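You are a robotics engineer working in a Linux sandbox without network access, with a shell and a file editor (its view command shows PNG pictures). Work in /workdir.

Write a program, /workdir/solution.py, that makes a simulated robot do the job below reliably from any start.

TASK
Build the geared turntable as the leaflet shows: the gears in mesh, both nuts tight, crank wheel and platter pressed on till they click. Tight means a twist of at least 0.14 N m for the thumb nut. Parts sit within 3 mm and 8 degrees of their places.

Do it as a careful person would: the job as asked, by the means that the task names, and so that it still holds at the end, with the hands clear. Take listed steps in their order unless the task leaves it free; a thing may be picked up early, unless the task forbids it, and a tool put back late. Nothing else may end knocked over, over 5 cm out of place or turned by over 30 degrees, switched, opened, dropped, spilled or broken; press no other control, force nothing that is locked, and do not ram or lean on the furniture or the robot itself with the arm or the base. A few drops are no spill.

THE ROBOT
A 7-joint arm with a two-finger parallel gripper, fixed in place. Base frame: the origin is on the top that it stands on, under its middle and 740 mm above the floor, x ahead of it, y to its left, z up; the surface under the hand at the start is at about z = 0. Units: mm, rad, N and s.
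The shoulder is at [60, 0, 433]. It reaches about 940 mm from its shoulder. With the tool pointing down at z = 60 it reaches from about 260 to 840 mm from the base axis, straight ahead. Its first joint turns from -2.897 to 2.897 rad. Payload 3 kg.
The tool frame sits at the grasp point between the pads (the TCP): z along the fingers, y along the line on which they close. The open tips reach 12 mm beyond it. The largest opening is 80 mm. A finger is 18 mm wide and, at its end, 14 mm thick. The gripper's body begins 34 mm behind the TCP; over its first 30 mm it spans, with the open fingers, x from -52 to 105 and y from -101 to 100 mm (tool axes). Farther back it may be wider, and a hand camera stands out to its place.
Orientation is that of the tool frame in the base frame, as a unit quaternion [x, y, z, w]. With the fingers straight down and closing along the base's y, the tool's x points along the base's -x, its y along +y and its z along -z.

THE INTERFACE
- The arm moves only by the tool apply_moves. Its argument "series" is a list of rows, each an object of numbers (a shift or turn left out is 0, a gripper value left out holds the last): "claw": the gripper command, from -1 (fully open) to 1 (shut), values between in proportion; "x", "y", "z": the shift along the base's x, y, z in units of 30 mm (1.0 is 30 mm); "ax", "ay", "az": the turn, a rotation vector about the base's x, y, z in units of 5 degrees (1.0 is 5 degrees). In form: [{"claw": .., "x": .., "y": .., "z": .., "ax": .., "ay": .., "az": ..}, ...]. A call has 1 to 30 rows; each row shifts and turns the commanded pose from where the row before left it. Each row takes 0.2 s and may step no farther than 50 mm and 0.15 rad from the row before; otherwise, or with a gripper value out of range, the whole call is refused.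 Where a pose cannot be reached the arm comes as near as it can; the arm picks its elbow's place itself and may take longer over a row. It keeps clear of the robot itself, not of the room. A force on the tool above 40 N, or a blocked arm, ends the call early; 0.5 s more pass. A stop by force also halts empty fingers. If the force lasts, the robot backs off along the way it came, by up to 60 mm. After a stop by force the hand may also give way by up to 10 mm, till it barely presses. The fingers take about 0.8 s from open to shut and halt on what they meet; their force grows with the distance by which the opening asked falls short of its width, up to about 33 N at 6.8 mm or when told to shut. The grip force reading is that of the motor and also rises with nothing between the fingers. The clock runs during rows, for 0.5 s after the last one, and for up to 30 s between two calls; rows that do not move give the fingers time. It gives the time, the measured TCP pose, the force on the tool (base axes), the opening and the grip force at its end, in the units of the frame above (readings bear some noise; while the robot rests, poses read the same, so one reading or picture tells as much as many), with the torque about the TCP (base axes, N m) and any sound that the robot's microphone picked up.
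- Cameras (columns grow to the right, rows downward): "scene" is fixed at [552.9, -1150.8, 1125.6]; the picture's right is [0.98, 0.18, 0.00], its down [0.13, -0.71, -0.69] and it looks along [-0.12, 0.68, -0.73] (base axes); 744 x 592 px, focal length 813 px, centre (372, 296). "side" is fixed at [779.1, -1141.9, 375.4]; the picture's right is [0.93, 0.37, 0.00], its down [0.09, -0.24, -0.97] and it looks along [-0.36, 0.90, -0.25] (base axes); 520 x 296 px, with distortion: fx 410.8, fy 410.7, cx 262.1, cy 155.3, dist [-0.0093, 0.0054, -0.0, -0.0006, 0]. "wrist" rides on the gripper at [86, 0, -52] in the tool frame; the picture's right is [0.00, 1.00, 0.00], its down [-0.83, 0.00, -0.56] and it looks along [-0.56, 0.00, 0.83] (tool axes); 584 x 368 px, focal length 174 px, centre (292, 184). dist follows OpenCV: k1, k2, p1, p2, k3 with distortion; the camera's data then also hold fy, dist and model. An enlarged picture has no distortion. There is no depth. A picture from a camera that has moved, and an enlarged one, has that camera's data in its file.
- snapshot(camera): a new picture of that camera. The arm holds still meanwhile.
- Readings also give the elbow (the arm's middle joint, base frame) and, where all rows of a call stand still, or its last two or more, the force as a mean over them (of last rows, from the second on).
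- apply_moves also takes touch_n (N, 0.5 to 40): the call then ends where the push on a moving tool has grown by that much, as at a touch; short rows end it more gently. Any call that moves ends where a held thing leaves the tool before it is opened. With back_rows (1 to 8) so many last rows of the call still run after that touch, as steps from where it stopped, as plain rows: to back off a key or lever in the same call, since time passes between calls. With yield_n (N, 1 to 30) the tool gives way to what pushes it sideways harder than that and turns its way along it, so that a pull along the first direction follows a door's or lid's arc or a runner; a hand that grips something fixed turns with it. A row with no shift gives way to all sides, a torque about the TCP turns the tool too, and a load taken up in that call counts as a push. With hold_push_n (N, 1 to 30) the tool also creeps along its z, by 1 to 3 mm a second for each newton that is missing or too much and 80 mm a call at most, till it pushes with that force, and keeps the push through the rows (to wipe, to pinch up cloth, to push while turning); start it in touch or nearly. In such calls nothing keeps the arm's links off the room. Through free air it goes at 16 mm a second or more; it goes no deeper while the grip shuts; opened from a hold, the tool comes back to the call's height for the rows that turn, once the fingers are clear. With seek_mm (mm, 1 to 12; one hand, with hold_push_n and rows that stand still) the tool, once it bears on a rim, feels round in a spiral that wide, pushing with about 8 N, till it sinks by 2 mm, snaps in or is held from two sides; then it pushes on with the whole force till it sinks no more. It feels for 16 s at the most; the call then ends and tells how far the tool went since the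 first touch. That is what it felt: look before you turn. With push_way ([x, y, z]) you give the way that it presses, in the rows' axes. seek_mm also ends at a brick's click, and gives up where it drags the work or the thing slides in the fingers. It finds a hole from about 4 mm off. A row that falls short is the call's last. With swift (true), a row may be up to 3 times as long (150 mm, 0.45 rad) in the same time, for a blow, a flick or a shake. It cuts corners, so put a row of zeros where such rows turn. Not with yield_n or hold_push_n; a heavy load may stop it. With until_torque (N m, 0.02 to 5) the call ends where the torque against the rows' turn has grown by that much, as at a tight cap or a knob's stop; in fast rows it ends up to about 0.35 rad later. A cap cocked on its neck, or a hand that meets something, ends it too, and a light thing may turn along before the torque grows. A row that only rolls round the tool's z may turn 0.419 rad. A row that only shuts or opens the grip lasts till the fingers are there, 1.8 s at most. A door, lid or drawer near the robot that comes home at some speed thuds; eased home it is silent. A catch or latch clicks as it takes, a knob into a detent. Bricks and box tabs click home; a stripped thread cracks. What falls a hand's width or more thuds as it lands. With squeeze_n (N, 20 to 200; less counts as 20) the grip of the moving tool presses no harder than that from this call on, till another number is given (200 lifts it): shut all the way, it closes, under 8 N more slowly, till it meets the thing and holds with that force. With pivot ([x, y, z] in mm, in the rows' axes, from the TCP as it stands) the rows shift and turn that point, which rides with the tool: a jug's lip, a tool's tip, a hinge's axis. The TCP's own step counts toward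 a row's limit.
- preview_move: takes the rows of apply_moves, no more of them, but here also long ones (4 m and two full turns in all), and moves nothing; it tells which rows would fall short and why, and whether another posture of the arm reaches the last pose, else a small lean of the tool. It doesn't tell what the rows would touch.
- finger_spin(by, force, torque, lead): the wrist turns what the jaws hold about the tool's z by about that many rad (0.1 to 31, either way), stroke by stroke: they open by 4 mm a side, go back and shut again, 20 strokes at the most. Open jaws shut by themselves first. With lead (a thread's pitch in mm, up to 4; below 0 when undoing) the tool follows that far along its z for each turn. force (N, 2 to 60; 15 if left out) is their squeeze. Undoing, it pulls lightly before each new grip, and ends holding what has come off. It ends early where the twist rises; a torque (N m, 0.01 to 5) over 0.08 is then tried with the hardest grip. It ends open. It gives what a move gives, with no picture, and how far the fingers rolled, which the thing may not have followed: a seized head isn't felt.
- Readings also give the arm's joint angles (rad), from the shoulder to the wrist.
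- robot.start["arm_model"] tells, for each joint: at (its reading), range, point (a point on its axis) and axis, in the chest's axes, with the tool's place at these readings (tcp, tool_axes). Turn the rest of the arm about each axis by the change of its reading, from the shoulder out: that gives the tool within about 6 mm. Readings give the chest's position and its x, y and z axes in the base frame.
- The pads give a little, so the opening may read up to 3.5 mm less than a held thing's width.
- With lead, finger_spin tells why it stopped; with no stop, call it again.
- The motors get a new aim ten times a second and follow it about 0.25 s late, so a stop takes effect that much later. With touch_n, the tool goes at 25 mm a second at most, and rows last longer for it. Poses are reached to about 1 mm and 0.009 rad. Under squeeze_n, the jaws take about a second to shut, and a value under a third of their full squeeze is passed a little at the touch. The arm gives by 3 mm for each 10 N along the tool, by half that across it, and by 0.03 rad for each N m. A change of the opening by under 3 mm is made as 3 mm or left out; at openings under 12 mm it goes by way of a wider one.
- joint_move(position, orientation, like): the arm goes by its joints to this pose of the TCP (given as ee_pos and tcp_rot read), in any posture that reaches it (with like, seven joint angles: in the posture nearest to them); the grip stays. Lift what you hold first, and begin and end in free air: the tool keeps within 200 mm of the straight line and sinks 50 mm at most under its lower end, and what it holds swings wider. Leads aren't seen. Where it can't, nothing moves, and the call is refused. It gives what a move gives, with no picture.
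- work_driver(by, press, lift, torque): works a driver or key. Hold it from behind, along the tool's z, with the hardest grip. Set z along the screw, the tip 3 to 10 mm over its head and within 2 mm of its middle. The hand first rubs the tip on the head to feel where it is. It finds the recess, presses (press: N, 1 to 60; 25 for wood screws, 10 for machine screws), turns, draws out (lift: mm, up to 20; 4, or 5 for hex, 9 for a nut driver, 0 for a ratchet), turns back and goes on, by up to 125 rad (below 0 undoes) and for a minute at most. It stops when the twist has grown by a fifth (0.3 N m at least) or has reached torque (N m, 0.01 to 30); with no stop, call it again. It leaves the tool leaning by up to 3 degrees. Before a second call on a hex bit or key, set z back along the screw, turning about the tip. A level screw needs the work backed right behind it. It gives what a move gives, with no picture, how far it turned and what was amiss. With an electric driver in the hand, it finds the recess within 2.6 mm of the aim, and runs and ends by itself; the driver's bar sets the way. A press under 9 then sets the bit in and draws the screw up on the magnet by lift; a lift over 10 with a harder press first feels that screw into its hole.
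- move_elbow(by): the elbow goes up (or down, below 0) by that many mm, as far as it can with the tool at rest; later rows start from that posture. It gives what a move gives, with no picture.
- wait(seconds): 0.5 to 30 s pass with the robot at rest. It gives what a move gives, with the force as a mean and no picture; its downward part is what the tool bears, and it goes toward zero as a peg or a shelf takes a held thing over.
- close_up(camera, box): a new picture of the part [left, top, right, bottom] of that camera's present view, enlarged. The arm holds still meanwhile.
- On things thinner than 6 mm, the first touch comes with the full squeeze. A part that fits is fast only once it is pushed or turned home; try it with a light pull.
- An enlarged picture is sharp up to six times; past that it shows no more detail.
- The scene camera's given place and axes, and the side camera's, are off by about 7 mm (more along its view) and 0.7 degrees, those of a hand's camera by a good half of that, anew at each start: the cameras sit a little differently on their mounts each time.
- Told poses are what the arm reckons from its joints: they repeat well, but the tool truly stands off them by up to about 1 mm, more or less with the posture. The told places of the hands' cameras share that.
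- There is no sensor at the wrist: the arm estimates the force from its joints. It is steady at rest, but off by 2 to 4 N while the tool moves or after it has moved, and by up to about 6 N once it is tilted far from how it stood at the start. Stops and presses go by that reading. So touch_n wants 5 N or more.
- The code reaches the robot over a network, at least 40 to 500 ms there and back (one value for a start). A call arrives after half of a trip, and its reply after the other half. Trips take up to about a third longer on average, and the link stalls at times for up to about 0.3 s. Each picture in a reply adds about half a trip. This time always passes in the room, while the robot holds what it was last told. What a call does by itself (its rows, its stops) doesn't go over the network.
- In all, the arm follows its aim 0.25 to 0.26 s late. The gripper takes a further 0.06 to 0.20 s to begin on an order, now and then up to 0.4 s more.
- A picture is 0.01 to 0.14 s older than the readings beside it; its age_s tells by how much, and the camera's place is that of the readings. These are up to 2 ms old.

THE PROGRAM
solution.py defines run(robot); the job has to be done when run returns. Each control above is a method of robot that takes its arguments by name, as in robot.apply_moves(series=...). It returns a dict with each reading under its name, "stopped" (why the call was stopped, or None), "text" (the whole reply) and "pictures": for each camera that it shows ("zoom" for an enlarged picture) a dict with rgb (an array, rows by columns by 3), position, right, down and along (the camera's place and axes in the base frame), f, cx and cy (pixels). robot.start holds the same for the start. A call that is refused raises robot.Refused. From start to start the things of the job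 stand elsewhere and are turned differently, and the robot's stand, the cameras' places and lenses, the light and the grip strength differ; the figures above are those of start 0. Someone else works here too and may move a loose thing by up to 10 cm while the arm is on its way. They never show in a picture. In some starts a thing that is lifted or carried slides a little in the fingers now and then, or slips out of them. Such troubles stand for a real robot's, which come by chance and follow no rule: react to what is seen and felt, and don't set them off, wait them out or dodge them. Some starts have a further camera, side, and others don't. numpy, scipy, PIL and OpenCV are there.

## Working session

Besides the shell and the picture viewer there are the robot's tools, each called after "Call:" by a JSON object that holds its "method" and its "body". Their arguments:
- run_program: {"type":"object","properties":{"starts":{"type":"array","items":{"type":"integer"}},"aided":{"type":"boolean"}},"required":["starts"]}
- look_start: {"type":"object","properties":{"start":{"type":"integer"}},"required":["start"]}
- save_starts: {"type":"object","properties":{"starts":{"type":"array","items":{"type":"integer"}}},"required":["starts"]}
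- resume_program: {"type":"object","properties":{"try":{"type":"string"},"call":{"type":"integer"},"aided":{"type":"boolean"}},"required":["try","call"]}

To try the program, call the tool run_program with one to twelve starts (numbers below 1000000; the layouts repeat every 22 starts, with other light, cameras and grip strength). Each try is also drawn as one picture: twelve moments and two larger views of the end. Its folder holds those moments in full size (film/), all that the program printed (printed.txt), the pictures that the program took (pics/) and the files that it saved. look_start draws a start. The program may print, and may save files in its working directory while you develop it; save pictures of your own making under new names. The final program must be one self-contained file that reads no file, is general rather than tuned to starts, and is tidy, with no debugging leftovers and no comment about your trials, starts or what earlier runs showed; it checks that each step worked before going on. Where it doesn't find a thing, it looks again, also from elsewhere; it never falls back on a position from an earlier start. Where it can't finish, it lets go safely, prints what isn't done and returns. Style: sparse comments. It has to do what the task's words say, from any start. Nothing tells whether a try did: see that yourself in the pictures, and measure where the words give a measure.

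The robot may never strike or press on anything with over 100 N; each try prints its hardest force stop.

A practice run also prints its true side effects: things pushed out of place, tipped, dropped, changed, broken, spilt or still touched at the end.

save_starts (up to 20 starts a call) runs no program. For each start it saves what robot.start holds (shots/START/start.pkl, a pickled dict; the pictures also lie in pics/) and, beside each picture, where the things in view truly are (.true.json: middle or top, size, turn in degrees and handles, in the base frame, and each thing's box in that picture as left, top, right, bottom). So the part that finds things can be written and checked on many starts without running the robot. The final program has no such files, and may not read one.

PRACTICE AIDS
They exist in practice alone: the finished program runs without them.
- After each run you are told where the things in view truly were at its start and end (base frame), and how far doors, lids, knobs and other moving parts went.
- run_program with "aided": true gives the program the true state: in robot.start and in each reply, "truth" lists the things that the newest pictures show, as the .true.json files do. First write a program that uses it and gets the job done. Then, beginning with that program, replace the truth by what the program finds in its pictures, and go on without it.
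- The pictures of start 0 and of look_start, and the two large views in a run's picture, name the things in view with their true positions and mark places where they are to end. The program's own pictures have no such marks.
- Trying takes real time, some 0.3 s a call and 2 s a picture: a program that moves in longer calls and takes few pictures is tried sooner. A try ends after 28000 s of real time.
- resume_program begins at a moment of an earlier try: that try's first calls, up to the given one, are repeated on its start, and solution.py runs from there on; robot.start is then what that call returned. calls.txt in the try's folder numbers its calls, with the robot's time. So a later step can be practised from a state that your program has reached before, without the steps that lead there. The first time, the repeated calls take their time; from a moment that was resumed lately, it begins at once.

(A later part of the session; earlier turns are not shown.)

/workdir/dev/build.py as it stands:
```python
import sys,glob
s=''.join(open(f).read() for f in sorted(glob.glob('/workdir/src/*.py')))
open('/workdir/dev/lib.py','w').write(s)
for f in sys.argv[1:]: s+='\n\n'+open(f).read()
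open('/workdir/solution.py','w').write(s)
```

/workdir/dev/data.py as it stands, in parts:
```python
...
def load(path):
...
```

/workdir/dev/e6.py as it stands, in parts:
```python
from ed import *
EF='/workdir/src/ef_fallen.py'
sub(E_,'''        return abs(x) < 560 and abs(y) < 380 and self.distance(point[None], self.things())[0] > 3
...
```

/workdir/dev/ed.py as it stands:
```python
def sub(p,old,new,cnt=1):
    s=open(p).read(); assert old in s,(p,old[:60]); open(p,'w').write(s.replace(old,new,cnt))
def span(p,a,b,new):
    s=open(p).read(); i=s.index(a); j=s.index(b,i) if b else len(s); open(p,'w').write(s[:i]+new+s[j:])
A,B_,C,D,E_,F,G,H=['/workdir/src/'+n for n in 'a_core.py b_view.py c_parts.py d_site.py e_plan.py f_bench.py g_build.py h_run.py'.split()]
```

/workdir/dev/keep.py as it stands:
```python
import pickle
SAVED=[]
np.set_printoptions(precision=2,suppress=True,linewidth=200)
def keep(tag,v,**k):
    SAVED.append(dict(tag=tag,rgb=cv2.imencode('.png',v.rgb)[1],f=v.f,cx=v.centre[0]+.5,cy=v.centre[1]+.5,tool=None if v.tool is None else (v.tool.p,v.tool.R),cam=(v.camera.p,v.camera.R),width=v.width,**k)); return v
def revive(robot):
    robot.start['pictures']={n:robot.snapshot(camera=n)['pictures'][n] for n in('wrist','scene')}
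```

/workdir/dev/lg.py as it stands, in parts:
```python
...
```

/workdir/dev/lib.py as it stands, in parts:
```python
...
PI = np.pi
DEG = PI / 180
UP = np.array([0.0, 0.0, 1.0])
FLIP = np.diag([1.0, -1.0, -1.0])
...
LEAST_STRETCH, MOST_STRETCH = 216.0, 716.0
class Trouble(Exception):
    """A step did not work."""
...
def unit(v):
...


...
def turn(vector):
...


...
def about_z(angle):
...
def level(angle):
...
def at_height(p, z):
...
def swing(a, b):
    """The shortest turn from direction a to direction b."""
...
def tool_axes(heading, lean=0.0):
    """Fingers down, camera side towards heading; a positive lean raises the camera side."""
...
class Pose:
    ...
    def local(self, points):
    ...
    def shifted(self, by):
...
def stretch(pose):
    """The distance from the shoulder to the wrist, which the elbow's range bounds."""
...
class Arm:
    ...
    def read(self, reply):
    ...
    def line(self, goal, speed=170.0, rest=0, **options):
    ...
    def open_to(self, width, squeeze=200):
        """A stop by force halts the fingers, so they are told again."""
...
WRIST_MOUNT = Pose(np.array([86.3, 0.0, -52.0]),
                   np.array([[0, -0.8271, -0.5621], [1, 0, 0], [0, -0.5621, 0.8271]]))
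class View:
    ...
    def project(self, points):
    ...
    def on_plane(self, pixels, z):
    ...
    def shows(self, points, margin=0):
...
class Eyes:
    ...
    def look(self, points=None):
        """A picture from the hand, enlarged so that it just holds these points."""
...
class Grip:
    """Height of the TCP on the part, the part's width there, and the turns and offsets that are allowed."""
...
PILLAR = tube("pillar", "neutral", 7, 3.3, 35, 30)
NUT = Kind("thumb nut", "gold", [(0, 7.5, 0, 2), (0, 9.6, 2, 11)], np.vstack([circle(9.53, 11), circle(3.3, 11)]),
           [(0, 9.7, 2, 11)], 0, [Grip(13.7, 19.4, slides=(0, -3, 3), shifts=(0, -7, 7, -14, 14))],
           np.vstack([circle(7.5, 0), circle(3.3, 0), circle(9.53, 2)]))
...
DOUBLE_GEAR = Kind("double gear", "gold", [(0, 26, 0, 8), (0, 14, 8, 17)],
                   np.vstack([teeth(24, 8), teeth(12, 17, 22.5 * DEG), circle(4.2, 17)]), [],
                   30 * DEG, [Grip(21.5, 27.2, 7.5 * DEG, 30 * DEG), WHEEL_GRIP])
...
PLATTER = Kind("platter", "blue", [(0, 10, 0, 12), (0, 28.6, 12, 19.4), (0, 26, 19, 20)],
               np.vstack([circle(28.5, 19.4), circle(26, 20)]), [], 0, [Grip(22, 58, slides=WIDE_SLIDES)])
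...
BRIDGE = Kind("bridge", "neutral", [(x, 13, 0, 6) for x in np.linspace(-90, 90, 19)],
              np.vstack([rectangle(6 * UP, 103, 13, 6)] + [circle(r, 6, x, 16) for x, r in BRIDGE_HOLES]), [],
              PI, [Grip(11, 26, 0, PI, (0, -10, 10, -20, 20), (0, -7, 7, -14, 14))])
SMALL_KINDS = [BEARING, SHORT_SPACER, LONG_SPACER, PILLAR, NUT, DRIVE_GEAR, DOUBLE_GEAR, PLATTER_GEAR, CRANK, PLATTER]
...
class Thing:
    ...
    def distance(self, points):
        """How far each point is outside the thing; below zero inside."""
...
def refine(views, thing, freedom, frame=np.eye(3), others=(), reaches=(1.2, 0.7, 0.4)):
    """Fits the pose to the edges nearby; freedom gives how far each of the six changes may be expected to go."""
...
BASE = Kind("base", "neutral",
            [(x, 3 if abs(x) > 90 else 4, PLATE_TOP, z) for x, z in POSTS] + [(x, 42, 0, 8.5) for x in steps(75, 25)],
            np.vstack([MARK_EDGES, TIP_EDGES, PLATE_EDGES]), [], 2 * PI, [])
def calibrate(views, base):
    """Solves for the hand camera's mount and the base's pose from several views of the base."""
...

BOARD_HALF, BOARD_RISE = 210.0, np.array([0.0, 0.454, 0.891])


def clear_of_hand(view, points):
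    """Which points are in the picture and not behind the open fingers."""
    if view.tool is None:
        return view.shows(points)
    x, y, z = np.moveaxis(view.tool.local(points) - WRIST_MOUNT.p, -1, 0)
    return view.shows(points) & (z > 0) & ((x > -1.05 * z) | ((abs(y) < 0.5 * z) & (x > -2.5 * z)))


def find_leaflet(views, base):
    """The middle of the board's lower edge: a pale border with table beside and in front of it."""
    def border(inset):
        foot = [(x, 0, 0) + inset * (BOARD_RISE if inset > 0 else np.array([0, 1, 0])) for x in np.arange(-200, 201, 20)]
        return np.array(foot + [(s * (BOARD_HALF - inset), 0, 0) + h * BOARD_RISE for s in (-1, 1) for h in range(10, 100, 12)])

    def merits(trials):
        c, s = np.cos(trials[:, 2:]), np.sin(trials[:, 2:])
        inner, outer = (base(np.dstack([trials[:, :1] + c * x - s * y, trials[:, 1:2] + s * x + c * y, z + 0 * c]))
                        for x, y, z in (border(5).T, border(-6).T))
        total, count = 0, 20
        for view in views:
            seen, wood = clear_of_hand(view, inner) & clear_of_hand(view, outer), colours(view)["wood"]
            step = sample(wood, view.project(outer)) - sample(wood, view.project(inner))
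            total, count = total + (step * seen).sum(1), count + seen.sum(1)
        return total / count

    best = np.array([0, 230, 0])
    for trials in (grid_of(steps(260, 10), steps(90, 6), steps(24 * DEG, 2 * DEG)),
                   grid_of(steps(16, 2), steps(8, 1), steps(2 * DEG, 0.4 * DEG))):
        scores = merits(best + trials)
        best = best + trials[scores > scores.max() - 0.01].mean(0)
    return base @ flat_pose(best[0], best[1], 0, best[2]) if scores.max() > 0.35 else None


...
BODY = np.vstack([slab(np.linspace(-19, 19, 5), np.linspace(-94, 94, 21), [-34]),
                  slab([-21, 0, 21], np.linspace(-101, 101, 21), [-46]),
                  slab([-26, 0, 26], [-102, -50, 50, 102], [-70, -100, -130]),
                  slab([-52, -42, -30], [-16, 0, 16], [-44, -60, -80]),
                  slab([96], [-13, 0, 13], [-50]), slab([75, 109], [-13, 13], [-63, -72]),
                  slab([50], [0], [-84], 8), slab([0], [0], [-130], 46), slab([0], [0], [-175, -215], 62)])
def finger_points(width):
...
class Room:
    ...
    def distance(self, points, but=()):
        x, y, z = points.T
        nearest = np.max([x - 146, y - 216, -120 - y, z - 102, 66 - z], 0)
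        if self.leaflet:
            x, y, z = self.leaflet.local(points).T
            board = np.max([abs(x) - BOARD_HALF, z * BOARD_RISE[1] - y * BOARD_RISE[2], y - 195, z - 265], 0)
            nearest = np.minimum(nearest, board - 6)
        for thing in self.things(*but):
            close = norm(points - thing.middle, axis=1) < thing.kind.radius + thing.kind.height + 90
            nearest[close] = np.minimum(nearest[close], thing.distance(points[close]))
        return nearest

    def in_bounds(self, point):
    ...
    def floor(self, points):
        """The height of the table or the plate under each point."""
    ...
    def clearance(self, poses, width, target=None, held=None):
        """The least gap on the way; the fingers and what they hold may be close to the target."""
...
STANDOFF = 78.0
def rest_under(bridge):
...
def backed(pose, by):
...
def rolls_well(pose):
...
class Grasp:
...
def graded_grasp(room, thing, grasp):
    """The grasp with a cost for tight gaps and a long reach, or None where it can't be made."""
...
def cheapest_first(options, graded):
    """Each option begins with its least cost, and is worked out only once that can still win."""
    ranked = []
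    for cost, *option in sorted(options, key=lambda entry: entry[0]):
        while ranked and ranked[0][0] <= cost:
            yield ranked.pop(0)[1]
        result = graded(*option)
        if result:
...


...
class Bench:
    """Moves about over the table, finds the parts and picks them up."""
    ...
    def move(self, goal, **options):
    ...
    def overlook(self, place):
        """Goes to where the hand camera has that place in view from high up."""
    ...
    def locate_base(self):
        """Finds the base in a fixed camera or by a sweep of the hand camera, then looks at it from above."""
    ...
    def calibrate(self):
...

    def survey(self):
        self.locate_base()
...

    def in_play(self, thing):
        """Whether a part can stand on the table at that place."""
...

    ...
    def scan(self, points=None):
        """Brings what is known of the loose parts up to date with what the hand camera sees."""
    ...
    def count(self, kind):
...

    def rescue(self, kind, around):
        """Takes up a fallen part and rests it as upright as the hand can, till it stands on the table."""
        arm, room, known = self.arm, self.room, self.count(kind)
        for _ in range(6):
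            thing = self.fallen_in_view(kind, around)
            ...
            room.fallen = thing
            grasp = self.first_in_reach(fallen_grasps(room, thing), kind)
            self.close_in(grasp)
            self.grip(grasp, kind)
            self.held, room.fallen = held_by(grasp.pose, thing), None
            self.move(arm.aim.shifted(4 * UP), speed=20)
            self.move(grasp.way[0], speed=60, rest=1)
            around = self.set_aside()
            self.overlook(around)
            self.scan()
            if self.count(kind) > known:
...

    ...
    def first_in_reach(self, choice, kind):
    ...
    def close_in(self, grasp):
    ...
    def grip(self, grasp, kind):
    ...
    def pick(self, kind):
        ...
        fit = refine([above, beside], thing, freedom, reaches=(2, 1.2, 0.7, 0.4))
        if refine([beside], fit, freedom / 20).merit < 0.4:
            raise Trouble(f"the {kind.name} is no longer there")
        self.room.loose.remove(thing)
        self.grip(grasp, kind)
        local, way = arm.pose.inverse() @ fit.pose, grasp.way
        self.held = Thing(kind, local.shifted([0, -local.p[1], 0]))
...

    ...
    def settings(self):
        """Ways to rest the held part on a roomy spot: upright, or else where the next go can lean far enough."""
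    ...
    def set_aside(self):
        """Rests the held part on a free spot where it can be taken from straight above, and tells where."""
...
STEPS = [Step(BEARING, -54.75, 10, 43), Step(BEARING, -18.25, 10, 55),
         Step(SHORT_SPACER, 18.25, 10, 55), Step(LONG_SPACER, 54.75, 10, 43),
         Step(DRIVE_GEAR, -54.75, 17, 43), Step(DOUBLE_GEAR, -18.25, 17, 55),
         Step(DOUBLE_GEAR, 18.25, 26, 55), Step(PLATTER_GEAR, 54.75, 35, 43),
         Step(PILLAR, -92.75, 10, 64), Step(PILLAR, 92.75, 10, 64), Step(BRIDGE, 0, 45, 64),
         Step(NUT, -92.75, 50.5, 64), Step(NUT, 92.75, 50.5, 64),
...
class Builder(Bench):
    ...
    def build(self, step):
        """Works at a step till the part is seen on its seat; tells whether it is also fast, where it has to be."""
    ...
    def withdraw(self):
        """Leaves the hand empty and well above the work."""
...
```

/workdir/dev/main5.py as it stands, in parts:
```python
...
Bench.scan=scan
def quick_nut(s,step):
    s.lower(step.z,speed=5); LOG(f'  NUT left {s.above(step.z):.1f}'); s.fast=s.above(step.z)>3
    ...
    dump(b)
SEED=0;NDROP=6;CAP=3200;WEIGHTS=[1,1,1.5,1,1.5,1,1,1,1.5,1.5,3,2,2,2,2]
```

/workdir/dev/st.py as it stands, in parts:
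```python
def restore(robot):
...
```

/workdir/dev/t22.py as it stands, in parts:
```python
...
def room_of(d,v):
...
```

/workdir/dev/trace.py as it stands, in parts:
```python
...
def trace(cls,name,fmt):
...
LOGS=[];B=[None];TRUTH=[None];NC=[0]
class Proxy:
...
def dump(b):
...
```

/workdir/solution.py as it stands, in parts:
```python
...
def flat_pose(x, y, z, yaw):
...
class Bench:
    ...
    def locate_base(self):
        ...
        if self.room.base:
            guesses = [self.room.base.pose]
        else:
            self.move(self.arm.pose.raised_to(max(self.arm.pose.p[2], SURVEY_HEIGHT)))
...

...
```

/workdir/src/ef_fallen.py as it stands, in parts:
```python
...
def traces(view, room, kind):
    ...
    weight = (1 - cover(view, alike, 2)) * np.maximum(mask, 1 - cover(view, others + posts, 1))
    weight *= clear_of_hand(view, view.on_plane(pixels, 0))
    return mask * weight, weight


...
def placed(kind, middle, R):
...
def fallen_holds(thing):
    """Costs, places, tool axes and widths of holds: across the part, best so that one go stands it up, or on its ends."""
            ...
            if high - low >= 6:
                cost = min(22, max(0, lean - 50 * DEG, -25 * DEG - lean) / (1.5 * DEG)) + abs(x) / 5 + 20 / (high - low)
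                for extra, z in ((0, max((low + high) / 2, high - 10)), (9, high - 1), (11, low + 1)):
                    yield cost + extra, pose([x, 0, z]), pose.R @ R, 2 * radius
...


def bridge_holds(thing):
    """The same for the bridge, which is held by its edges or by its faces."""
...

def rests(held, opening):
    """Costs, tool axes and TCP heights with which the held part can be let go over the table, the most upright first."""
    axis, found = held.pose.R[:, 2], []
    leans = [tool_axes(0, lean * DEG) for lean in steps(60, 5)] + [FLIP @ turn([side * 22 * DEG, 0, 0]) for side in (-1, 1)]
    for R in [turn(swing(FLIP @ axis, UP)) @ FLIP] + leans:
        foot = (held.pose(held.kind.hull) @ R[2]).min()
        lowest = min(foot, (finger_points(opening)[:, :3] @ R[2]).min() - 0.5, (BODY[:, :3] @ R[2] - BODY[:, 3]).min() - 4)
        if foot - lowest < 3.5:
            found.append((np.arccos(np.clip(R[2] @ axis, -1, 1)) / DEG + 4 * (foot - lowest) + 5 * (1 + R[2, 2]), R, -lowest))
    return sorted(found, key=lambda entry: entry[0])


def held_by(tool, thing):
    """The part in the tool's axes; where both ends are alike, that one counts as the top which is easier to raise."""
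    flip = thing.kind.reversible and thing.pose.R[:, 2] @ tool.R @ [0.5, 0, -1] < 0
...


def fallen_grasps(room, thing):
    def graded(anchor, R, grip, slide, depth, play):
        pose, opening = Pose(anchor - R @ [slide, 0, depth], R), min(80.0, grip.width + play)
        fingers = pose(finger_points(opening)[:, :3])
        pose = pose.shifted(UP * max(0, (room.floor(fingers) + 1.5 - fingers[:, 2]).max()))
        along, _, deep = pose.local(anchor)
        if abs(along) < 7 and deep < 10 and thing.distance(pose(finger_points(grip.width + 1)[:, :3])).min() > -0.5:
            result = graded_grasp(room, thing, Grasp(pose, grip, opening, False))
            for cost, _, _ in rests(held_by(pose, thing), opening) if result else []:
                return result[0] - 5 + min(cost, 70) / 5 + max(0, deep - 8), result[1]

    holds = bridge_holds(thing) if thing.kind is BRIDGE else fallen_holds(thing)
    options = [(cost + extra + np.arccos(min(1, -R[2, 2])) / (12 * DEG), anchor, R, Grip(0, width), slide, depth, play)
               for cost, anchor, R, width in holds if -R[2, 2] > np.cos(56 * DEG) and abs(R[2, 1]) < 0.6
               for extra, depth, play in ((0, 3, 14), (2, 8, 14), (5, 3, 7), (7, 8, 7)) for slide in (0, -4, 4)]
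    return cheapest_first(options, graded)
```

View /tmp/a.png

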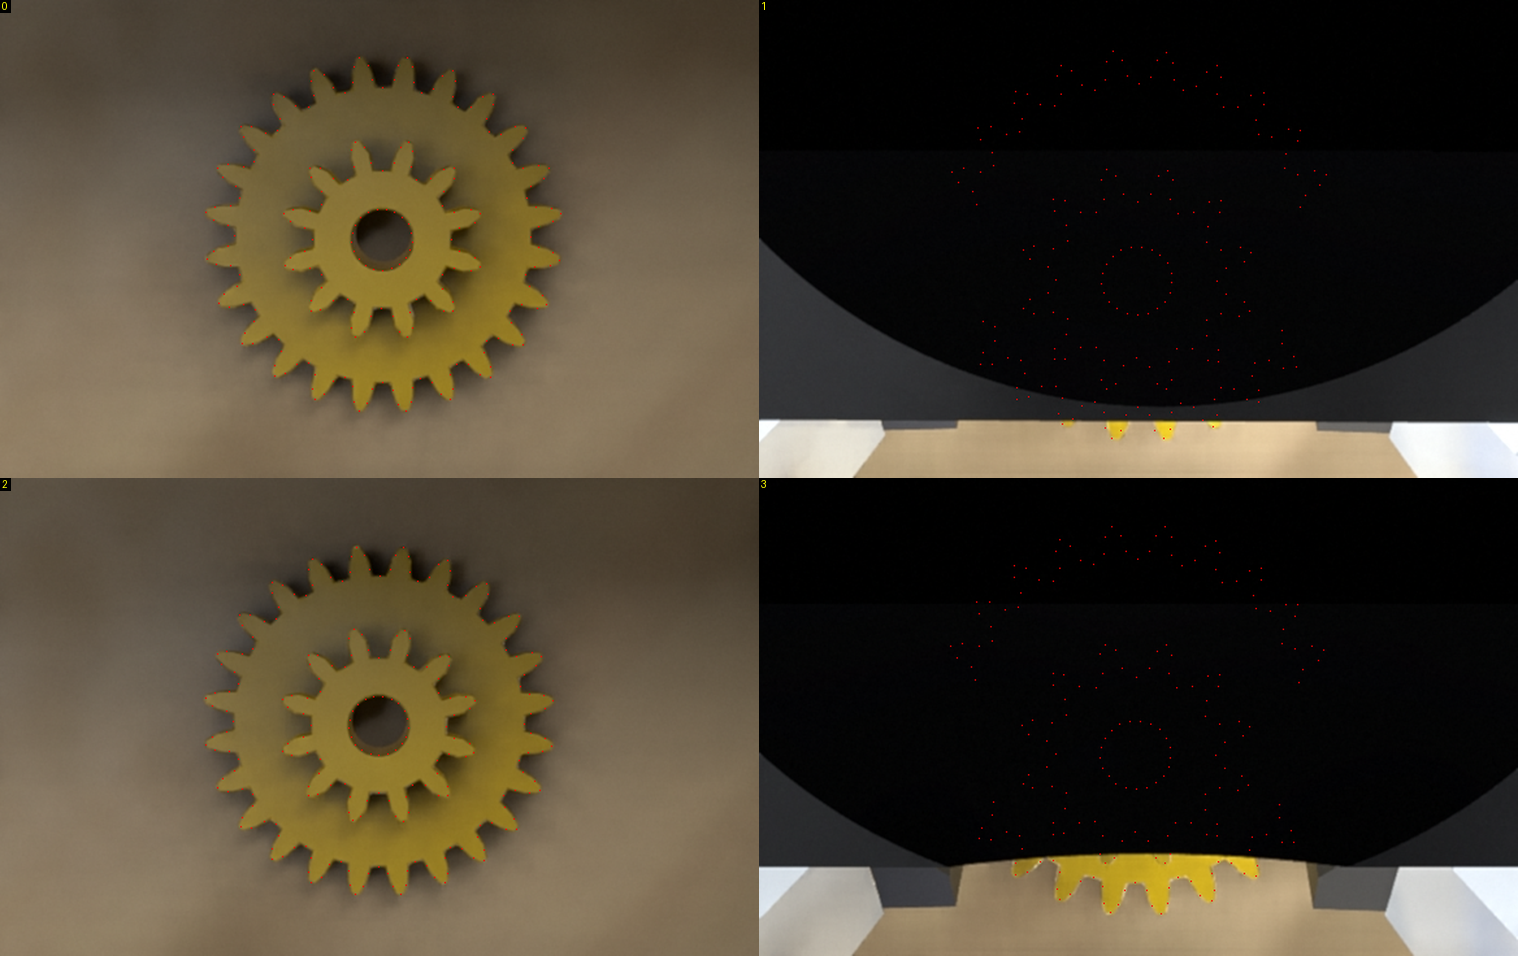

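```bash
cd /workdir/dev; cat > /tmp/p.py <<'E'
import sys,re; sys.path.insert(0,'/workdir/dev')
from ed import *
EF='/workdir/src/ef_fallen.py'
span(D,'def clear_of_hand','def find_leaflet','''def outside_robot(points):
    """How far each point is beside the ledge of the robot's body."""
    x, y, _ = np.moveaxis(points, -1, 0)
    return np.max([x - 146, y - 216, -120 - y], 0)


def in_sight(view, points):
    """Which points are in the hand camera's picture, and neither behind the open fingers nor behind the robot."""
    x, y, z = np.moveaxis(view.tool.local(points) - WRIST_MOUNT.p, -1, 0)
    free = (z > 0) & ((x > -1.05 * z) | ((abs(y) < 0.5 * z) & (x > -2.5 * z)))
    return view.shows(points) & free & (outside_robot(view.on_plane(view.project(points), LEDGE[1])) > 0)


''')
sub(D,"BOARD_HALF, BOARD_RISE = 210.0, np.array([0.0, 0.454, 0.891])\n","BOARD_HALF, BOARD_RISE = 210.0, np.array([0.0, 0.454, 0.891])\nLEDGE = (66.0, 102.0)\n")
for p in (D,EF,F,G,E_):
    s=open(p).read(); open(p,'w').write(s.replace('clear_of_hand','in_sight'))
sub(E_,'''        x, y, z = points.T
        nearest = np.max([x - 146, y - 216, -120 - y, z - 102, 66 - z], 0)
''','''        nearest = np.max([outside_robot(points), LEDGE[0] - points[:, 2], points[:, 2] - LEDGE[1]], 0)
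''')
sub(F,'''        if refine([beside], fit, freedom / 20).merit < 0.4:
            raise Trouble(f"the {kind.name} is no longer there")
''','''        if refine([beside], fit, freedom / 20).merit < 0.4:
            if grasp.plain:
                raise Trouble(f"the {kind.name} is no longer there")
            fit = thing
''')
sub(EF,'''                cost = min(22, max(0, lean - 50 * DEG, -25 * DEG - lean) / (1.5 * DEG)) + abs(x) / 5 + 20 / (high - low)
''','''                left = max(0, lean / DEG - 50, -25 - lean / DEG)
                cost = min(22, left / 1.5) + max(0, left - 90) + abs(x) / 5 + 20 / (high - low)
''')
span(EF,'def rests','def held_by','''def rests(held, opening):
    """Costs, tool axes and TCP heights with which the held part can be let go over the table, the most upright first."""
    axis, found = held.pose.R[:, 2], []
    leans = [tool_axes(0, lean * DEG) for lean in range(-50, 76, 5)] + [FLIP @ turn([side * 22 * DEG, 0, 0]) for side in (-1, 1)]
    for R in [turn(swing(FLIP @ axis, UP)) @ FLIP] + leans:
        foot, tilt = (held.pose(held.kind.hull) @ R[2]).min(), np.arccos(np.clip(R[2] @ axis, -1, 1)) / DEG
        lowest = min(foot, (finger_points(opening)[:, :3] @ R[2]).min() - 0.5, (BODY[:, :3] @ R[2] - BODY[:, 3]).min() - 4)
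        if foot - lowest < (6 if tilt > 70 else 3.5):
            # A wheel that is not brought past its rim falls back on its face.
            found.append((tilt + 4 * np.clip(tilt - 78, 0, 20) + 4 * (foot - lowest) + 5 * (1 + R[2, 2]), R, -lowest))
    return sorted(found, key=lambda entry: entry[0])


''')
span(EF,'def fallen_grasps',None,'''def fallen_grasps(room, thing):
    def graded(anchor, R, grip, slide, depth, play):
        pose, opening = Pose(anchor - R @ [slide, 0, depth], R), min(80.0, grip.width + play)
        fingers = pose(finger_points(opening)[:, :3])
        pose = pose.shifted(UP * max(0, (room.floor(fingers) + 1.5 - fingers[:, 2]).max()))
        along, _, deep = pose.local(anchor)
        if abs(along) < max(7, grip.width / 4) and deep < 10 and thing.distance(pose(finger_points(grip.width + 1)[:, :3])).min() > -0.5:
            result = graded_grasp(room, thing, Grasp(pose, grip, opening, False))
            for cost, _, _ in rests(held_by(pose, thing), opening) if result else []:
                return result[0] - 5 + cost / 5 + max(0, deep - 8), result[1]

    holds = bridge_holds(thing) if thing.kind is BRIDGE else fallen_holds(thing)
    options = [(cost + extra + np.arccos(min(1, -R[2, 2])) / (12 * DEG), anchor, R, Grip(0, width), slide, depth, play)
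               for cost, anchor, R, width in holds if -R[2, 2] > np.cos(56 * DEG) and abs(R[2, 1]) < 0.6
               for extra, depth, play in ((0, 3, 14), (2, 8, 14), (5, 3, 7), (7, 8, 7))
               for slide in np.array([0, -1, 1]) * max(4, width / 6)]
    return cheapest_first(options, graded)


@dataclass
class Shove(Grasp):
    shift: np.ndarray


def shoves(room, thing):
    """Straight pushes with shut fingers that bring a hemmed-in part into the open, the most useful first."""
    hull, fingers, options = thing.pose(thing.kind.hull), finger_points(0)[:, :3], []

    def graded(shift, heading, lean, offset):
        R, way = tool_axes(heading, lean), unit(shift)
        tips = fingers[fingers[:, 2] > 0] @ R.T
        place = thing.middle + way * (((hull - thing.middle) @ way).min() - (tips @ way).max() - 4) + offset * np.cross(UP, way)
        height = max(hull[:, 2].min(), room.floor(place + tips).max()) + 2
        shove = Shove(Pose(at_height(place, height - tips[:, 2].min()), R), None, 0.0, False, shift + 4 * way)
        path = [shove.pose.shifted(share * shove.shift) for share in np.linspace(0, 1, 12)]
        if height < hull[:, 2].max() - 2.5 and all(LEAST_STRETCH < stretch(pose) < MOST_STRETCH and rolls_well(pose) for pose in path[::11]):
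            gap = room.clearance(path[::11], 0, thing)
            if gap > 1.5:
                gap = min(room.clearance(shove.way, 0), room.clearance(path + [backed(path[-1], 40)], 0, thing))
                return (0.2 * max(0, 6 - gap) ** 2, shove) if gap > 1.5 else None

    first = thing.pose.yaw if thing.kind is BRIDGE else room.base.pose.yaw
    least = min(0, room.distance(hull, [thing]).min()) - 1.5
    for angle in first + np.arange(0, 2 * PI - 0.01, PI / 2 if thing.kind is BRIDGE else PI / 12):
        for length in range(10, 141, 10):
            shift = length * level(angle)
            if room.distance(hull + shift, [thing]).min() < least or not room.in_bounds(thing.middle + 1.5 * shift):
                break
            space = min(60, room.distance((thing.middle + shift)[None], [thing] + room.rest)[0])
            options += [(length / 8 + 60 - space + abs(lean) / 5 + abs(offset), shift, angle + side * PI / 2, lean * DEG, offset)
                        for side, lean, offset in itertools.product(range(4), (0, -15, 15, 30), (0, -5, 5, -10, 10)) if length > 10]
    return cheapest_first(options, graded)
''')
sub(F,'''            grasp = self.first_in_reach(fallen_grasps(room, thing), kind)
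            self.close_in(grasp)
            self.grip(grasp, kind)
            self.held, room.fallen = held_by(grasp.pose, thing), None
            self.move(arm.aim.shifted(4 * UP), speed=20)
            self.move(grasp.way[0], speed=60, rest=1)
            around = self.set_aside()
            self.overlook(around)
''','''            grasp = self.first_in_reach(itertools.chain(itertools.islice(fallen_grasps(room, thing), 25), shoves(room, thing)), kind)
            self.close_in(grasp)
            if isinstance(grasp, Shove):
                arm.line(arm.aim.shifted(grasp.shift), speed=25, rest=1, touch_n=12)
                around, room.fallen = thing.middle + arm.pose.p - grasp.pose.p, None
                self.move(arm.aim.shifted(-3 * unit(grasp.shift)), speed=20)
                self.move(backed(arm.aim, STANDOFF), speed=60)
                self.grasp = None
                arm.open_to(80)
            else:
                self.grip(grasp, kind)
                self.held, room.fallen = held_by(grasp.pose, thing), None
                self.move(arm.aim.shifted(4 * UP), speed=20)
                self.move(grasp.way[0], speed=60, rest=1)
                around = self.set_aside()
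            self.overlook(around)
''')
E
python3 /tmp/p.py; python3 build.py; cat > t41.py <<'E'
from t22 import *
def mk(kind,mid,ax,yaw=0):
    R=turn(swing(UP,unit(ax)))@about_z(yaw); return placed(kind,np.array(mid,float),R)
cases=[('037_start22',329,mk(PILLAR,[534.4,-202.9,6.2],[-.48,.88,0])),('037_start24',317,mk(BRIDGE,[619.9,183.3,2.9],UP,-125*DEG)),('037_start38',415,mk(BRIDGE,[104,533.6,2.2],UP,38*DEG)),
 ('037_start27',392,mk(PLATTER,[643.3,-13.5,11.6],[.07,-.02,-1])),('037_start27',392,mk(DOUBLE_GEAR,[643.3,-13.5,8.5],[.0,-.0,-1])),('037_start27',392,mk(NUT,[643.3,-13.5,5.5],[.0,-.0,-1]))]
for run,i,th in cases:
    d=load(run); v=d['views'][i]; r=room_of(d,v); r.loose=[t for t in r.loose if t.distance(th.middle)>3]
    if not r.rest:
        b=[e for e in d['views'].es if any(l[0]=='bridge' for l in e['loose'])][0]; r.rest=rest_under([Thing(BRIDGE,Pose(p,R)) for n,p,R in b['loose'] if n=='bridge'][0])
    r.fallen=th; bl=r.base.pose
    t=time.time(); g=next(fallen_grasps(r,th),None); t1=time.time()-t
    print(run,th.kind.name,bl.local(th.middle).round(),f'{t1:.0f}s',end=' ')
    if g:
        h=held_by(g.pose,th); c,R,z=rests(h,g.opening)[0]
        print('grasp',g.pose.p,'camz',g.pose.R[2,0].round(2),g.grip.width,'held',h.pose.p,'rest',c,np.degrees(np.arccos(R[2]@h.pose.R[:,2])),np.degrees(np.arccos(-R[2,2])),z)
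        b=Bench.__new__(Bench); b.room=r; r.fallen=None; b.held=h; b.grasp=g; b.arm=type('A',(),{})(); b.arm.aim=g.way[0]
        t=time.time(); dn=next(b.settings()); print('   setting',dn.pose.p,(dn.pose@h.pose).tilt/DEG,f'{time.time()-t:.0f}s')
    else:
        t=time.time(); s=next(shoves(r,th),None); print('shove',s and (bl.local(s.pose.p).round(),(s.shift@bl.R).round(),(s.pose.R[:,0]@bl.R).round(2)),f'{time.time()-t:.0f}s')
        if s:
            th2=Thing(th.kind,th.pose.shifted(s.shift-4*unit(s.shift))); r.fallen=th2; g=next(fallen_grasps(r,th2),None); print('   after',g and bl.local(g.pose.p).round())
E
python3 t41.py
```

```text
037_start22 pillar [21. 53.  6.] 2s shove (array([-17.,  53.,  14.]), array([104.,   0.,   0.]), array([-0., -1.,  0.])) 1s
   after [129.  51.  17.]
037_start24 bridge [-20.  78.   3.] 1s shove (array([-139.,   57.,   14.]), array([122.,  22.,   0.]), array([-0.18,  0.98,  0.  ])) 0s
   after [95. 99. 16.]
037_start38 bridge [ 1. 74.  3.] 2s shove (array([122.,  59.,  14.]), array([-133.,   17.,    0.]), array([-0.12, -0.99,  0.  ])) 0s
   after [-128.   90.   13.]
037_start27 platter [ 144. -143.   12.] 16s grasp [644.4  -13.85  24.42] camz -0.59 20 held [ 0.14 -0.    3.4 ] rest 90.5 80.0 59.999999999999986 27.418551283180804
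   setting [679.69 -27.28  27.19] 80.0 0s
037_start27 double gear [ 144. -143.    9.] 65s grasp [651.2  -17.83  16.16] camz -0.5 52 held [-8.22  0.    3.78] rest 104.0746203377142 80.00000000000001 70.0 37.815129974537804
   setting [659.15 -29.44  37.59] 80.00000000000001 0s
037_start27 thumb nut [ 144. -143.    6.] 66s grasp [641.23 -12.37  15.95] camz -0.42 19.2 held [4.23 0.   3.49] rest 203.8161969180459 110.0 45.00000000000001 15.349242404917497
   setting [674.02 -27.53  15.12] 110.0 0s
```

```bash
cd /workdir/dev; cat > /tmp/p.py <<'E'
import sys,re; sys.path.insert(0,'/workdir/dev')
from ed import *
EF='/workdir/src/ef_fallen.py'
sub(EF,"4 * np.clip(tilt - 78, 0, 20)","4 * max(0, tilt - 78)")
sub(EF,"R), None, 0.0, False, shift + 4 * way)","R), Grip(0, 0), 0.0, False, shift + 4 * way)")
sub(E_,"while ranked and ranked[0][0] <= cost:","while ranked and (ranked[0][0] <= cost or len(ranked) > 200):")
span(F,'            if isinstance(grasp, Shove):','            self.overlook(around)\n            self.scan()\n            if self.count(kind) > known','''            around = self.push_free(thing, grasp) if isinstance(grasp, Shove) else self.take_up(thing, grasp)
''')
sub(F,'''    def rescue(self, kind, around):
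        """Takes up a fallen part and rests it as upright as the hand can, till it stands on the table."""
        arm, room, known = self.arm, self.room, self.count(kind)
''','''    def push_free(self, thing, shove):
        arm = self.arm
        arm.line(arm.aim.shifted(shove.shift), speed=25, rest=1, touch_n=12)
        place = thing.middle + arm.pose.p - shove.pose.p
        self.move(arm.aim.shifted(-3 * unit(shove.shift)), speed=20)
        self.move(backed(arm.aim, STANDOFF), speed=60)
        self.grasp = self.room.fallen = None
        arm.open_to(80)
        return place

    def take_up(self, thing, grasp):
        self.grip(grasp, thing.kind)
        self.held, self.room.fallen = held_by(grasp.pose, thing), None
        self.move(self.arm.aim.shifted(4 * UP), speed=20)
        self.move(grasp.way[0], speed=60, rest=1)
        return self.set_aside()

    def rescue(self, kind, around):
        """Rests a fallen part as upright as the hand can, till it stands; one that is hemmed in is pushed free first."""
        room, known = self.room, self.count(kind)
''')
span(F,'    def survey(self):','    def in_play','''    def measure_site(self):
        self.room.base = self.room.leaflet = None
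        self.locate_base()
        base, views = self.room.base.pose, []
        for x in (-260, 260, 0):
            self.overlook(base([x, 0, 0]))
            views.append(self.eyes.look())
        self.room.leaflet = find_leaflet(views, base)
        self.calibrate()

    def survey(self):
        for left in (2, 1, 0):
            try:
                self.measure_site()
                break
            except Trouble:
                if not left:
                    raise
        for x in (0, -260, 260):
            self.overlook(self.room.base.pose([x, -20, 0]))
            self.scan()

''')
E
python3 /tmp/p.py; python3 build.py; python3 t41.py | tail -6
cat > state.py <<'E'
import sys,pickle,numpy as np
d=pickle.load(open('/workdir/runs/'+sys.argv[1]+'/data.pkl','rb')); call=int(sys.argv[2])
e=[v for v in d['views'] if v['call']<=call][-1]
def P(t): return f'Pose(np.array({t[-2].tolist()}),np.array({t[-1].tolist()}))'
s='def restore(robot):\n    revive(robot); b=B[0]=Builder(Proxy(robot)); r=b.room; K={k.name:k for k in SMALL_KINDS+[BRIDGE]}\n'
s+=f"    b.eyes.mount={P(d['mount'])}\n    r.base=Thing(BASE,{P(e['base'])}); r.level=r.base.pose.p[2]\n    r.leaflet={P(d['leaflet'])}\n"
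br=[l for v in d['views'] for l in v['loose'] if l[0]=='bridge'][0]
s+=f"    r.rest=rest_under(Thing(BRIDGE,{P(br)}))\n"
for key in('loose','built'):
    s+=f"    r.{key}=["+','.join(f'Thing(K[{t[0]!r}],{P(t)},0.8)' for t in e[key])+']\n'
s+='    return b\n'
open('/workdir/dev/st.py','w').write(s); print(e['call'],len(e['built']),[l[0] for l in e['loose']])
E
cat > main6.py <<'E'
def truths(): return str([(e['name'][:8],e['centre'],e['tilt']) for e in TRUTH[0] or [] if e['tilt']>10 and 'leaf' not in e['name'] or e['name']=='bridge'])
trace(Bench,'push_free',lambda s,r,t,sh:f'PUSHED {sh.shift.round()} to {r.round()}')
trace(Bench,'scan',lambda s,r,*a:'  TRUE '+truths() if sys._getframe(2).f_code.co_name in('recover','rescue') else None)
def run(robot):
    b=restore(robot); n=len(b.room.built)
    try:
        for step in STEPS[n:n+MORE]: print(step.kind.name,b.build(step))
        b.withdraw()
    except Exception: print(traceback.format_exc()[-500:])
    print(len(b.room.built),'built; troubles',sum('TROUBLE' in l for l in LOGS),'t',b.arm.reply['time'])
    dump(b)
MORE=1
E
python3 state.py 037_start24 988; python3 build.py keep.py trace.py st.py main6.py 2>&1 | tail -1; cd ..; python3 dev/build.py dev/keep.py dev/trace.py dev/st.py dev/main6.py; sed -n 985,990p runs/037_start24/calls.txt
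```

```text
037_start27 platter [ 144. -143.   12.] 6s grasp [644.4  -13.85  24.42] camz -0.59 20 held [ 0.14 -0.    3.4 ] rest 90.5 80.0 59.999999999999986 27.418551283180804
   setting [679.69 -27.28  27.19] 80.0 0s
037_start27 double gear [ 144. -143.    9.] 6s grasp [651.2  -17.83  16.16] camz -0.5 52 held [-8.22  0.    3.78] rest 104.0746203377142 80.00000000000001 70.0 37.815129974537804
   setting [659.15 -29.44  37.59] 80.00000000000001 0s
037_start27 thumb nut [ 144. -143.    6.] 6s grasp [638.53 -14.89  16.16] camz -0.5 19.2 held [-1.72 -0.    6.95] rest 186.8965042835496 95.0 55.00000000000001 21.35854310358155
   setting [603.34 -28.61  21.13] 95.0 0s
988 10 ['crank wheel', 'thumb nut', 'platter', 'thumb nut']
985 1275.2 s close_up
986 1275.5 s preview_move
987 1280.8 s apply_moves
988 1281.0 s close_up
989 1292.1 s apply_moves
990 1292.3 s preview_move
```

Call:
{"method": "resume_program", "body": {"try": "037_start24", "call": 988, "aided": true}}

```text
start 24: the program ran to its end; ended at 1464 s after 119 calls; force stops 0; side effects: none; picture: runs/038_start24/film.png
truly, at the start (base frame, mm): thrust bearing middle [313.0, -81.0, 4.0], turned -108.0 degrees; bridge pillar middle [344.0, 0.0, 18.0], turned 110.0 degrees; thrust bearing middle [285.0, 50.0, 4.0], turned -83.0 degrees; bridge pillar middle [286.0, 146.0, 18.0], turned -153.0 degrees; short spacer middle [497.0, 315.0, 8.0], turned -12.0 degrees; long spacer middle [486.0, -74.0, 13.0], turned -139.0 degrees; drive gear middle [470.0, 358.0, 24.0], turned -82.0 degrees; double gear middle [662.0, 469.0, 9.0], turned -55.0 degrees; double gear middle [422.0, 291.0, 9.0], turned -47.0 degrees; platter gear middle [764.0, 286.0, 15.0], turned -3.0 degrees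; gear bridge middle [653.0, 154.0, 15.0], turned -127.0 degrees; thumb nut middle [392.0, 3.0, 6.0], turned -45.0 degrees; thumb nut middle [400.0, 191.0, 6.0], turned 145.0 degrees; crank wheel middle [570.0, 386.0, 20.0], turned -77.0 degrees; platter middle [431.0, 58.0, 10.0], turned 2.0 degrees
truly, at the end (base frame, mm): thrust bearing middle [590.0, 265.0, 14.0], turned -68.0 degrees; bridge pillar middle [617.0, 292.0, 27.0], turned 141.0 degrees; thrust bearing middle [564.0, 239.0, 13.0], turned -68.0 degrees; bridge pillar middle [485.0, 160.0, 27.0], turned -155.0 degrees; short spacer middle [538.0, 213.0, 18.0], turned -62.0 degrees; long spacer middle [512.0, 187.0, 22.0], turned -110.0 degrees; drive gear middle [590.0, 265.0, 41.0], turned 65.0 degrees; double gear middle [538.0, 213.0, 34.0], turned -77.0 degrees; double gear middle [564.0, 239.0, 25.0], turned -47.0 degrees; platter gear middle [512.0, 187.0, 49.0], turned -2.0 degrees; gear bridge middle [551.0, 225.0, 48.0], turned -135.0 degrees; thumb nut middle [392.0, 3.0, 6.0], turned -45.0 degrees; thumb nut middle [400.0, 191.0, 6.0], turned 145.0 degrees; crank wheel middle [570.0, 386.0, 20.0], turned -77.0 degrees; platter middle [431.0, 58.0, 10.0], turned 2.0 degrees; turntable base middle [551.0, 226.0, 32.0], turned -135.0 degrees
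bridge True
11 built; troubles 0 t 1463.8
```

```bash
cd /workdir; python3 dev/lg.py 038_start24 'EXAM|PUSH|grasp|ASIDE|TRUE|LINEUP|touch|INSP' | cut -c1-170; sed -n 1278,1281p runs/037_start27/calls.txt; python3 dev/state.py 037_start27 1280; python3 dev/build.py dev/keep.py dev/trace.py dev/st.py dev/main6.py
```

```text
[1309 c25 v15] EXAMINE bridge at [613. 172. 10.] -> [619.9 183.3 2.7] ax[ 0.01 -0.01 1. ] m0.82 Terr[-0.1 -0.7 -0.3] y-125 t0
[1309 c26 v15] grasp [691. 282. 14.] z[ 0. 0. -1.] open0
[1346 c35 v15] PUSHED [ -72. -101. 0.] to [548. 82. 2.]
[1352 c46 v24] TRUE [('bridge p', [485.0, 160.0, 27.0], 180)]
[1370 c57 v29] EXAMINE bridge at [546. 80. 10.] -> [550.4 86.3 2.6] ax[-0.02 0.01 -1. ] m0.79 Terr[-0.6 -0.7 -0.4] y-126 t0
[1370 c58 v29] grasp [539. 71. 14.] z[-0.02 0.01 -1. ] open40
[1396 c67 v29] grasp [408. 291. 14.] z[ 0. 0. -1.] open40
[1409 c74 v29] ASIDE [409. 310. -0.]
[1412 c80 v33] TRUE [('bridge p', [485.0, 160.0, 27.0], 180)]
[1419 c87 v35] LINEUP bridge [409.4 310.6 -0.3] t[0. 0.] y87.2 m0.79 lean0 plainTrue Terr[-0.6 -1.4 -0.3] y-93 t0
[1460 c116 v42] INSPECT bridge [0.17 0.53 0.03] y-135.2 m0.73 Terr[-0.1 -0.7 -0.2] y-135 t0
1278 2029.4 s preview_move
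1279 2034.9 s apply_moves
1280 2035.3 s close_up
1281 2065.8 s preview_move
1280 14 []
```

Call:
{"method": "resume_program", "body": {"try": "037_start27", "call": 1280, "aided": true}}

```text
start 27: the program ran to its end; ended at 2224 s after 113 calls; force stops 0; side effects: none; picture: runs/039_start27/film.png
truly, at the start (base frame, mm): thrust bearing middle [478.0, 57.0, 4.0], turned -6.0 degrees; bridge pillar middle [688.0, 122.0, 18.0], turned -10.0 degrees; thrust bearing middle [557.0, -31.0, 4.0], turned 87.0 degrees; bridge pillar middle [501.0, 4.0, 18.0], turned 9.0 degrees; short spacer middle [407.0, 7.0, 8.0], turned 89.0 degrees; long spacer middle [558.0, 33.0, 13.0], turned 63.0 degrees; drive gear middle [363.0, 279.0, 24.0], turned 65.0 degrees; double gear middle [277.0, 216.0, 9.0], turned -178.0 degrees; double gear middle [164.0, 270.0, 9.0], turned -142.0 degrees; platter gear middle [365.0, -71.0, 15.0], turned -37.0 degrees; gear bridge middle [523.0, 245.0, 15.0], turned 12.0 degrees; thumb nut middle [677.0, 66.0, 6.0], turned 52.0 degrees; thumb nut middle [828.0, 312.0, 6.0], turned -57.0 degrees; crank wheel middle [298.0, 68.0, 20.0], turned 70.0 degrees; platter middle [702.0, 265.0, 10.0], turned 5.0 degrees; leaflet middle [544.0, 432.0, 133.0], turned -2.0 degrees
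truly, at the end (base frame, mm): thrust bearing middle [481.0, 131.0, 14.0], turned 23.0 degrees; bridge pillar middle [406.0, 131.0, 27.0], turned 34.0 degrees; thrust bearing middle [445.0, 131.0, 13.0], turned 112.0 degrees; bridge pillar middle [592.0, 130.0, 27.0], turned 6.0 degrees; short spacer middle [518.0, 130.0, 18.0], turned 106.0 degrees; long spacer middle [554.0, 130.0, 22.0], turned 69.0 degrees; drive gear middle [444.0, 131.0, 40.0], turned -154.0 degrees; double gear middle [481.0, 130.0, 26.0], turned -129.0 degrees; double gear middle [518.0, 131.0, 34.0], turned 168.0 degrees; platter gear middle [554.0, 130.0, 49.0], turned 14.0 degrees; gear bridge middle [500.0, 131.0, 48.0], turned 0.0 degrees; thumb nut middle [406.0, 131.0, 62.0], turned 71.0 degrees; thumb nut middle [592.0, 130.0, 62.0], turned -138.0 degrees; crank wheel middle [444.0, 131.0, 74.0], turned -152.0 degrees; platter middle [554.0, 130.0, 63.0], turned 132.0 degrees; turntable base middle [499.0, 130.0, 32.0], turned 0.0 degrees
platter True
15 built; troubles 0 t 2224.0
```

```bash
cd /workdir; python3 dev/lg.py 039_start27 'EXAM|PUSH|grasp|ASIDE|TRUE|LINEUP|touch|INSP' | cut -c1-170
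```

```text
[2065 c20 v10] EXAMINE platter at [642. -13. 10.] -> [643.2 -13.6 11.5] ax[ 0.08 -0.01 -1. ] m0.93 Terr[-0.8 0.4 1.5] y-146 t180
[2065 c21 v10] grasp [644. -14. 24.] z[-0.58 0.01 -0.82] open34
[2098 c32 v10] grasp [699. -13. 27.] z[ 0.02 0.87 -0.5 ] open34
[2122 c42 v10] ASIDE [699. -10. 26.]
[2128 c54 v19] TRUE []
[2141 c61 v21] LINEUP platter [714. -12.2 -0.1] t[0. 0.] y0.0 m0.90 lean0 plainTrue Terr[ 1. -0.2 -0.1] y100 t0
[2170 c78 v26] line/lower row 11: touch p[555. 130.8 83.3] F[-0. -0. 0.] w56.4
[2194 c93 v26] line/lower row 4: touch p[555.5 130.9 83.3] F[ 0. -1. 1.] w56.4
[2220 c110 v28] INSPECT platter [-0.29 -0.16 1.19] y-0.3 m0.79 Terr[0.3 0.1 1. ] y132 t1
```

```bash
cd /workdir/dev; cat > t42.py <<'E'
import pickle,glob,numpy as np
for p in sorted(glob.glob('/workdir/runs/0[23]*/data.pkl')):
    try: d=pickle.load(open(p,'rb'))
    except Exception: continue
    V=d['views']; 
    if not V or 'tag' not in V[0]: continue
    n=[i for i,e in enumerate(V) if e['tag']=='locate_base']
    b=np.array([e['base'][0] for e in V[25:] if e.get('base')])
    if len(b) and (len(n)>1 or np.ptp(b,axis=0).max()>3): print(p[14:26],n,np.ptp(b,axis=0).round(1))
E
python3 t42.py
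```

```text
027_start0/d [0, 103, 169, 197, 214, 231, 248, 266, 283, 301, 319] [6.4 4.2 0.4]
027_start1/d [0, 102, 141, 179, 217, 255, 293, 332, 371, 411, 452] [0.9 0.8 0. ]
027_start3/d [0, 57, 121] [1.7 3.9 0.6]
027_start5/d [0, 80, 185, 191, 197, 201, 205, 210, 214, 218, 222, 226] [1.9 1.9 0.1]
029_start0/d [0] [3.4 2.4 0. ]
029_start6/d [0] [4.5 9.5 0. ]
030_start1/d [0] [4.4 4.5 0. ]
030_start11/ [0] [2.3 3.5 0. ]
030_start2/d [0] [1.3 3.8 0. ]
030_start3/d [0, 335] [13.4 11.5  0. ]
030_start8/d [0] [3.  7.4 0. ]
030_start9/d [0, 258, 259, 260, 261, 262] [13.5 10.2  0. ]
036_start14/ [0] [4.1 1.4 0. ]
036_start20/ [0] [3.9 1.9 0. ]
036_start6/d [0] [3.7 0.8 0. ]
```

```bash
cd /workdir; cat > /tmp/p.py <<'E'
import sys,re; sys.path.insert(0,'/workdir/dev')
from ed import *
sub(F,"            guesses = [self.room.base.pose]\n","            guesses = [self.room.base.pose @ flat_pose(x, y, 0, 0) for x, y in ((0, 0), (0, -110), (110, -110), (-110, -110))]\n")
p='/workdir/dev/main5.py'
sub(p,"SEED=0;NDROP=6;CAP=3200","SEED=1;NDROP=5;CAP=3400")
sub(p,"def quick_nut","trace(Bench,'push_free',lambda s,r,t,sh:f'PUSHED {sh.shift.round()} to {r.round()}')\ndef quick_nut")
E
python3 /tmp/p.py; python3 dev/build.py dev/keep.py dev/trace.py dev/main5.py; python3 -c "import ast;ast.parse(open('solution.py').read())"; df -h /workdir | tail -1
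```

```text
/dev/vda        252G  9.2G   72G  12% /
```

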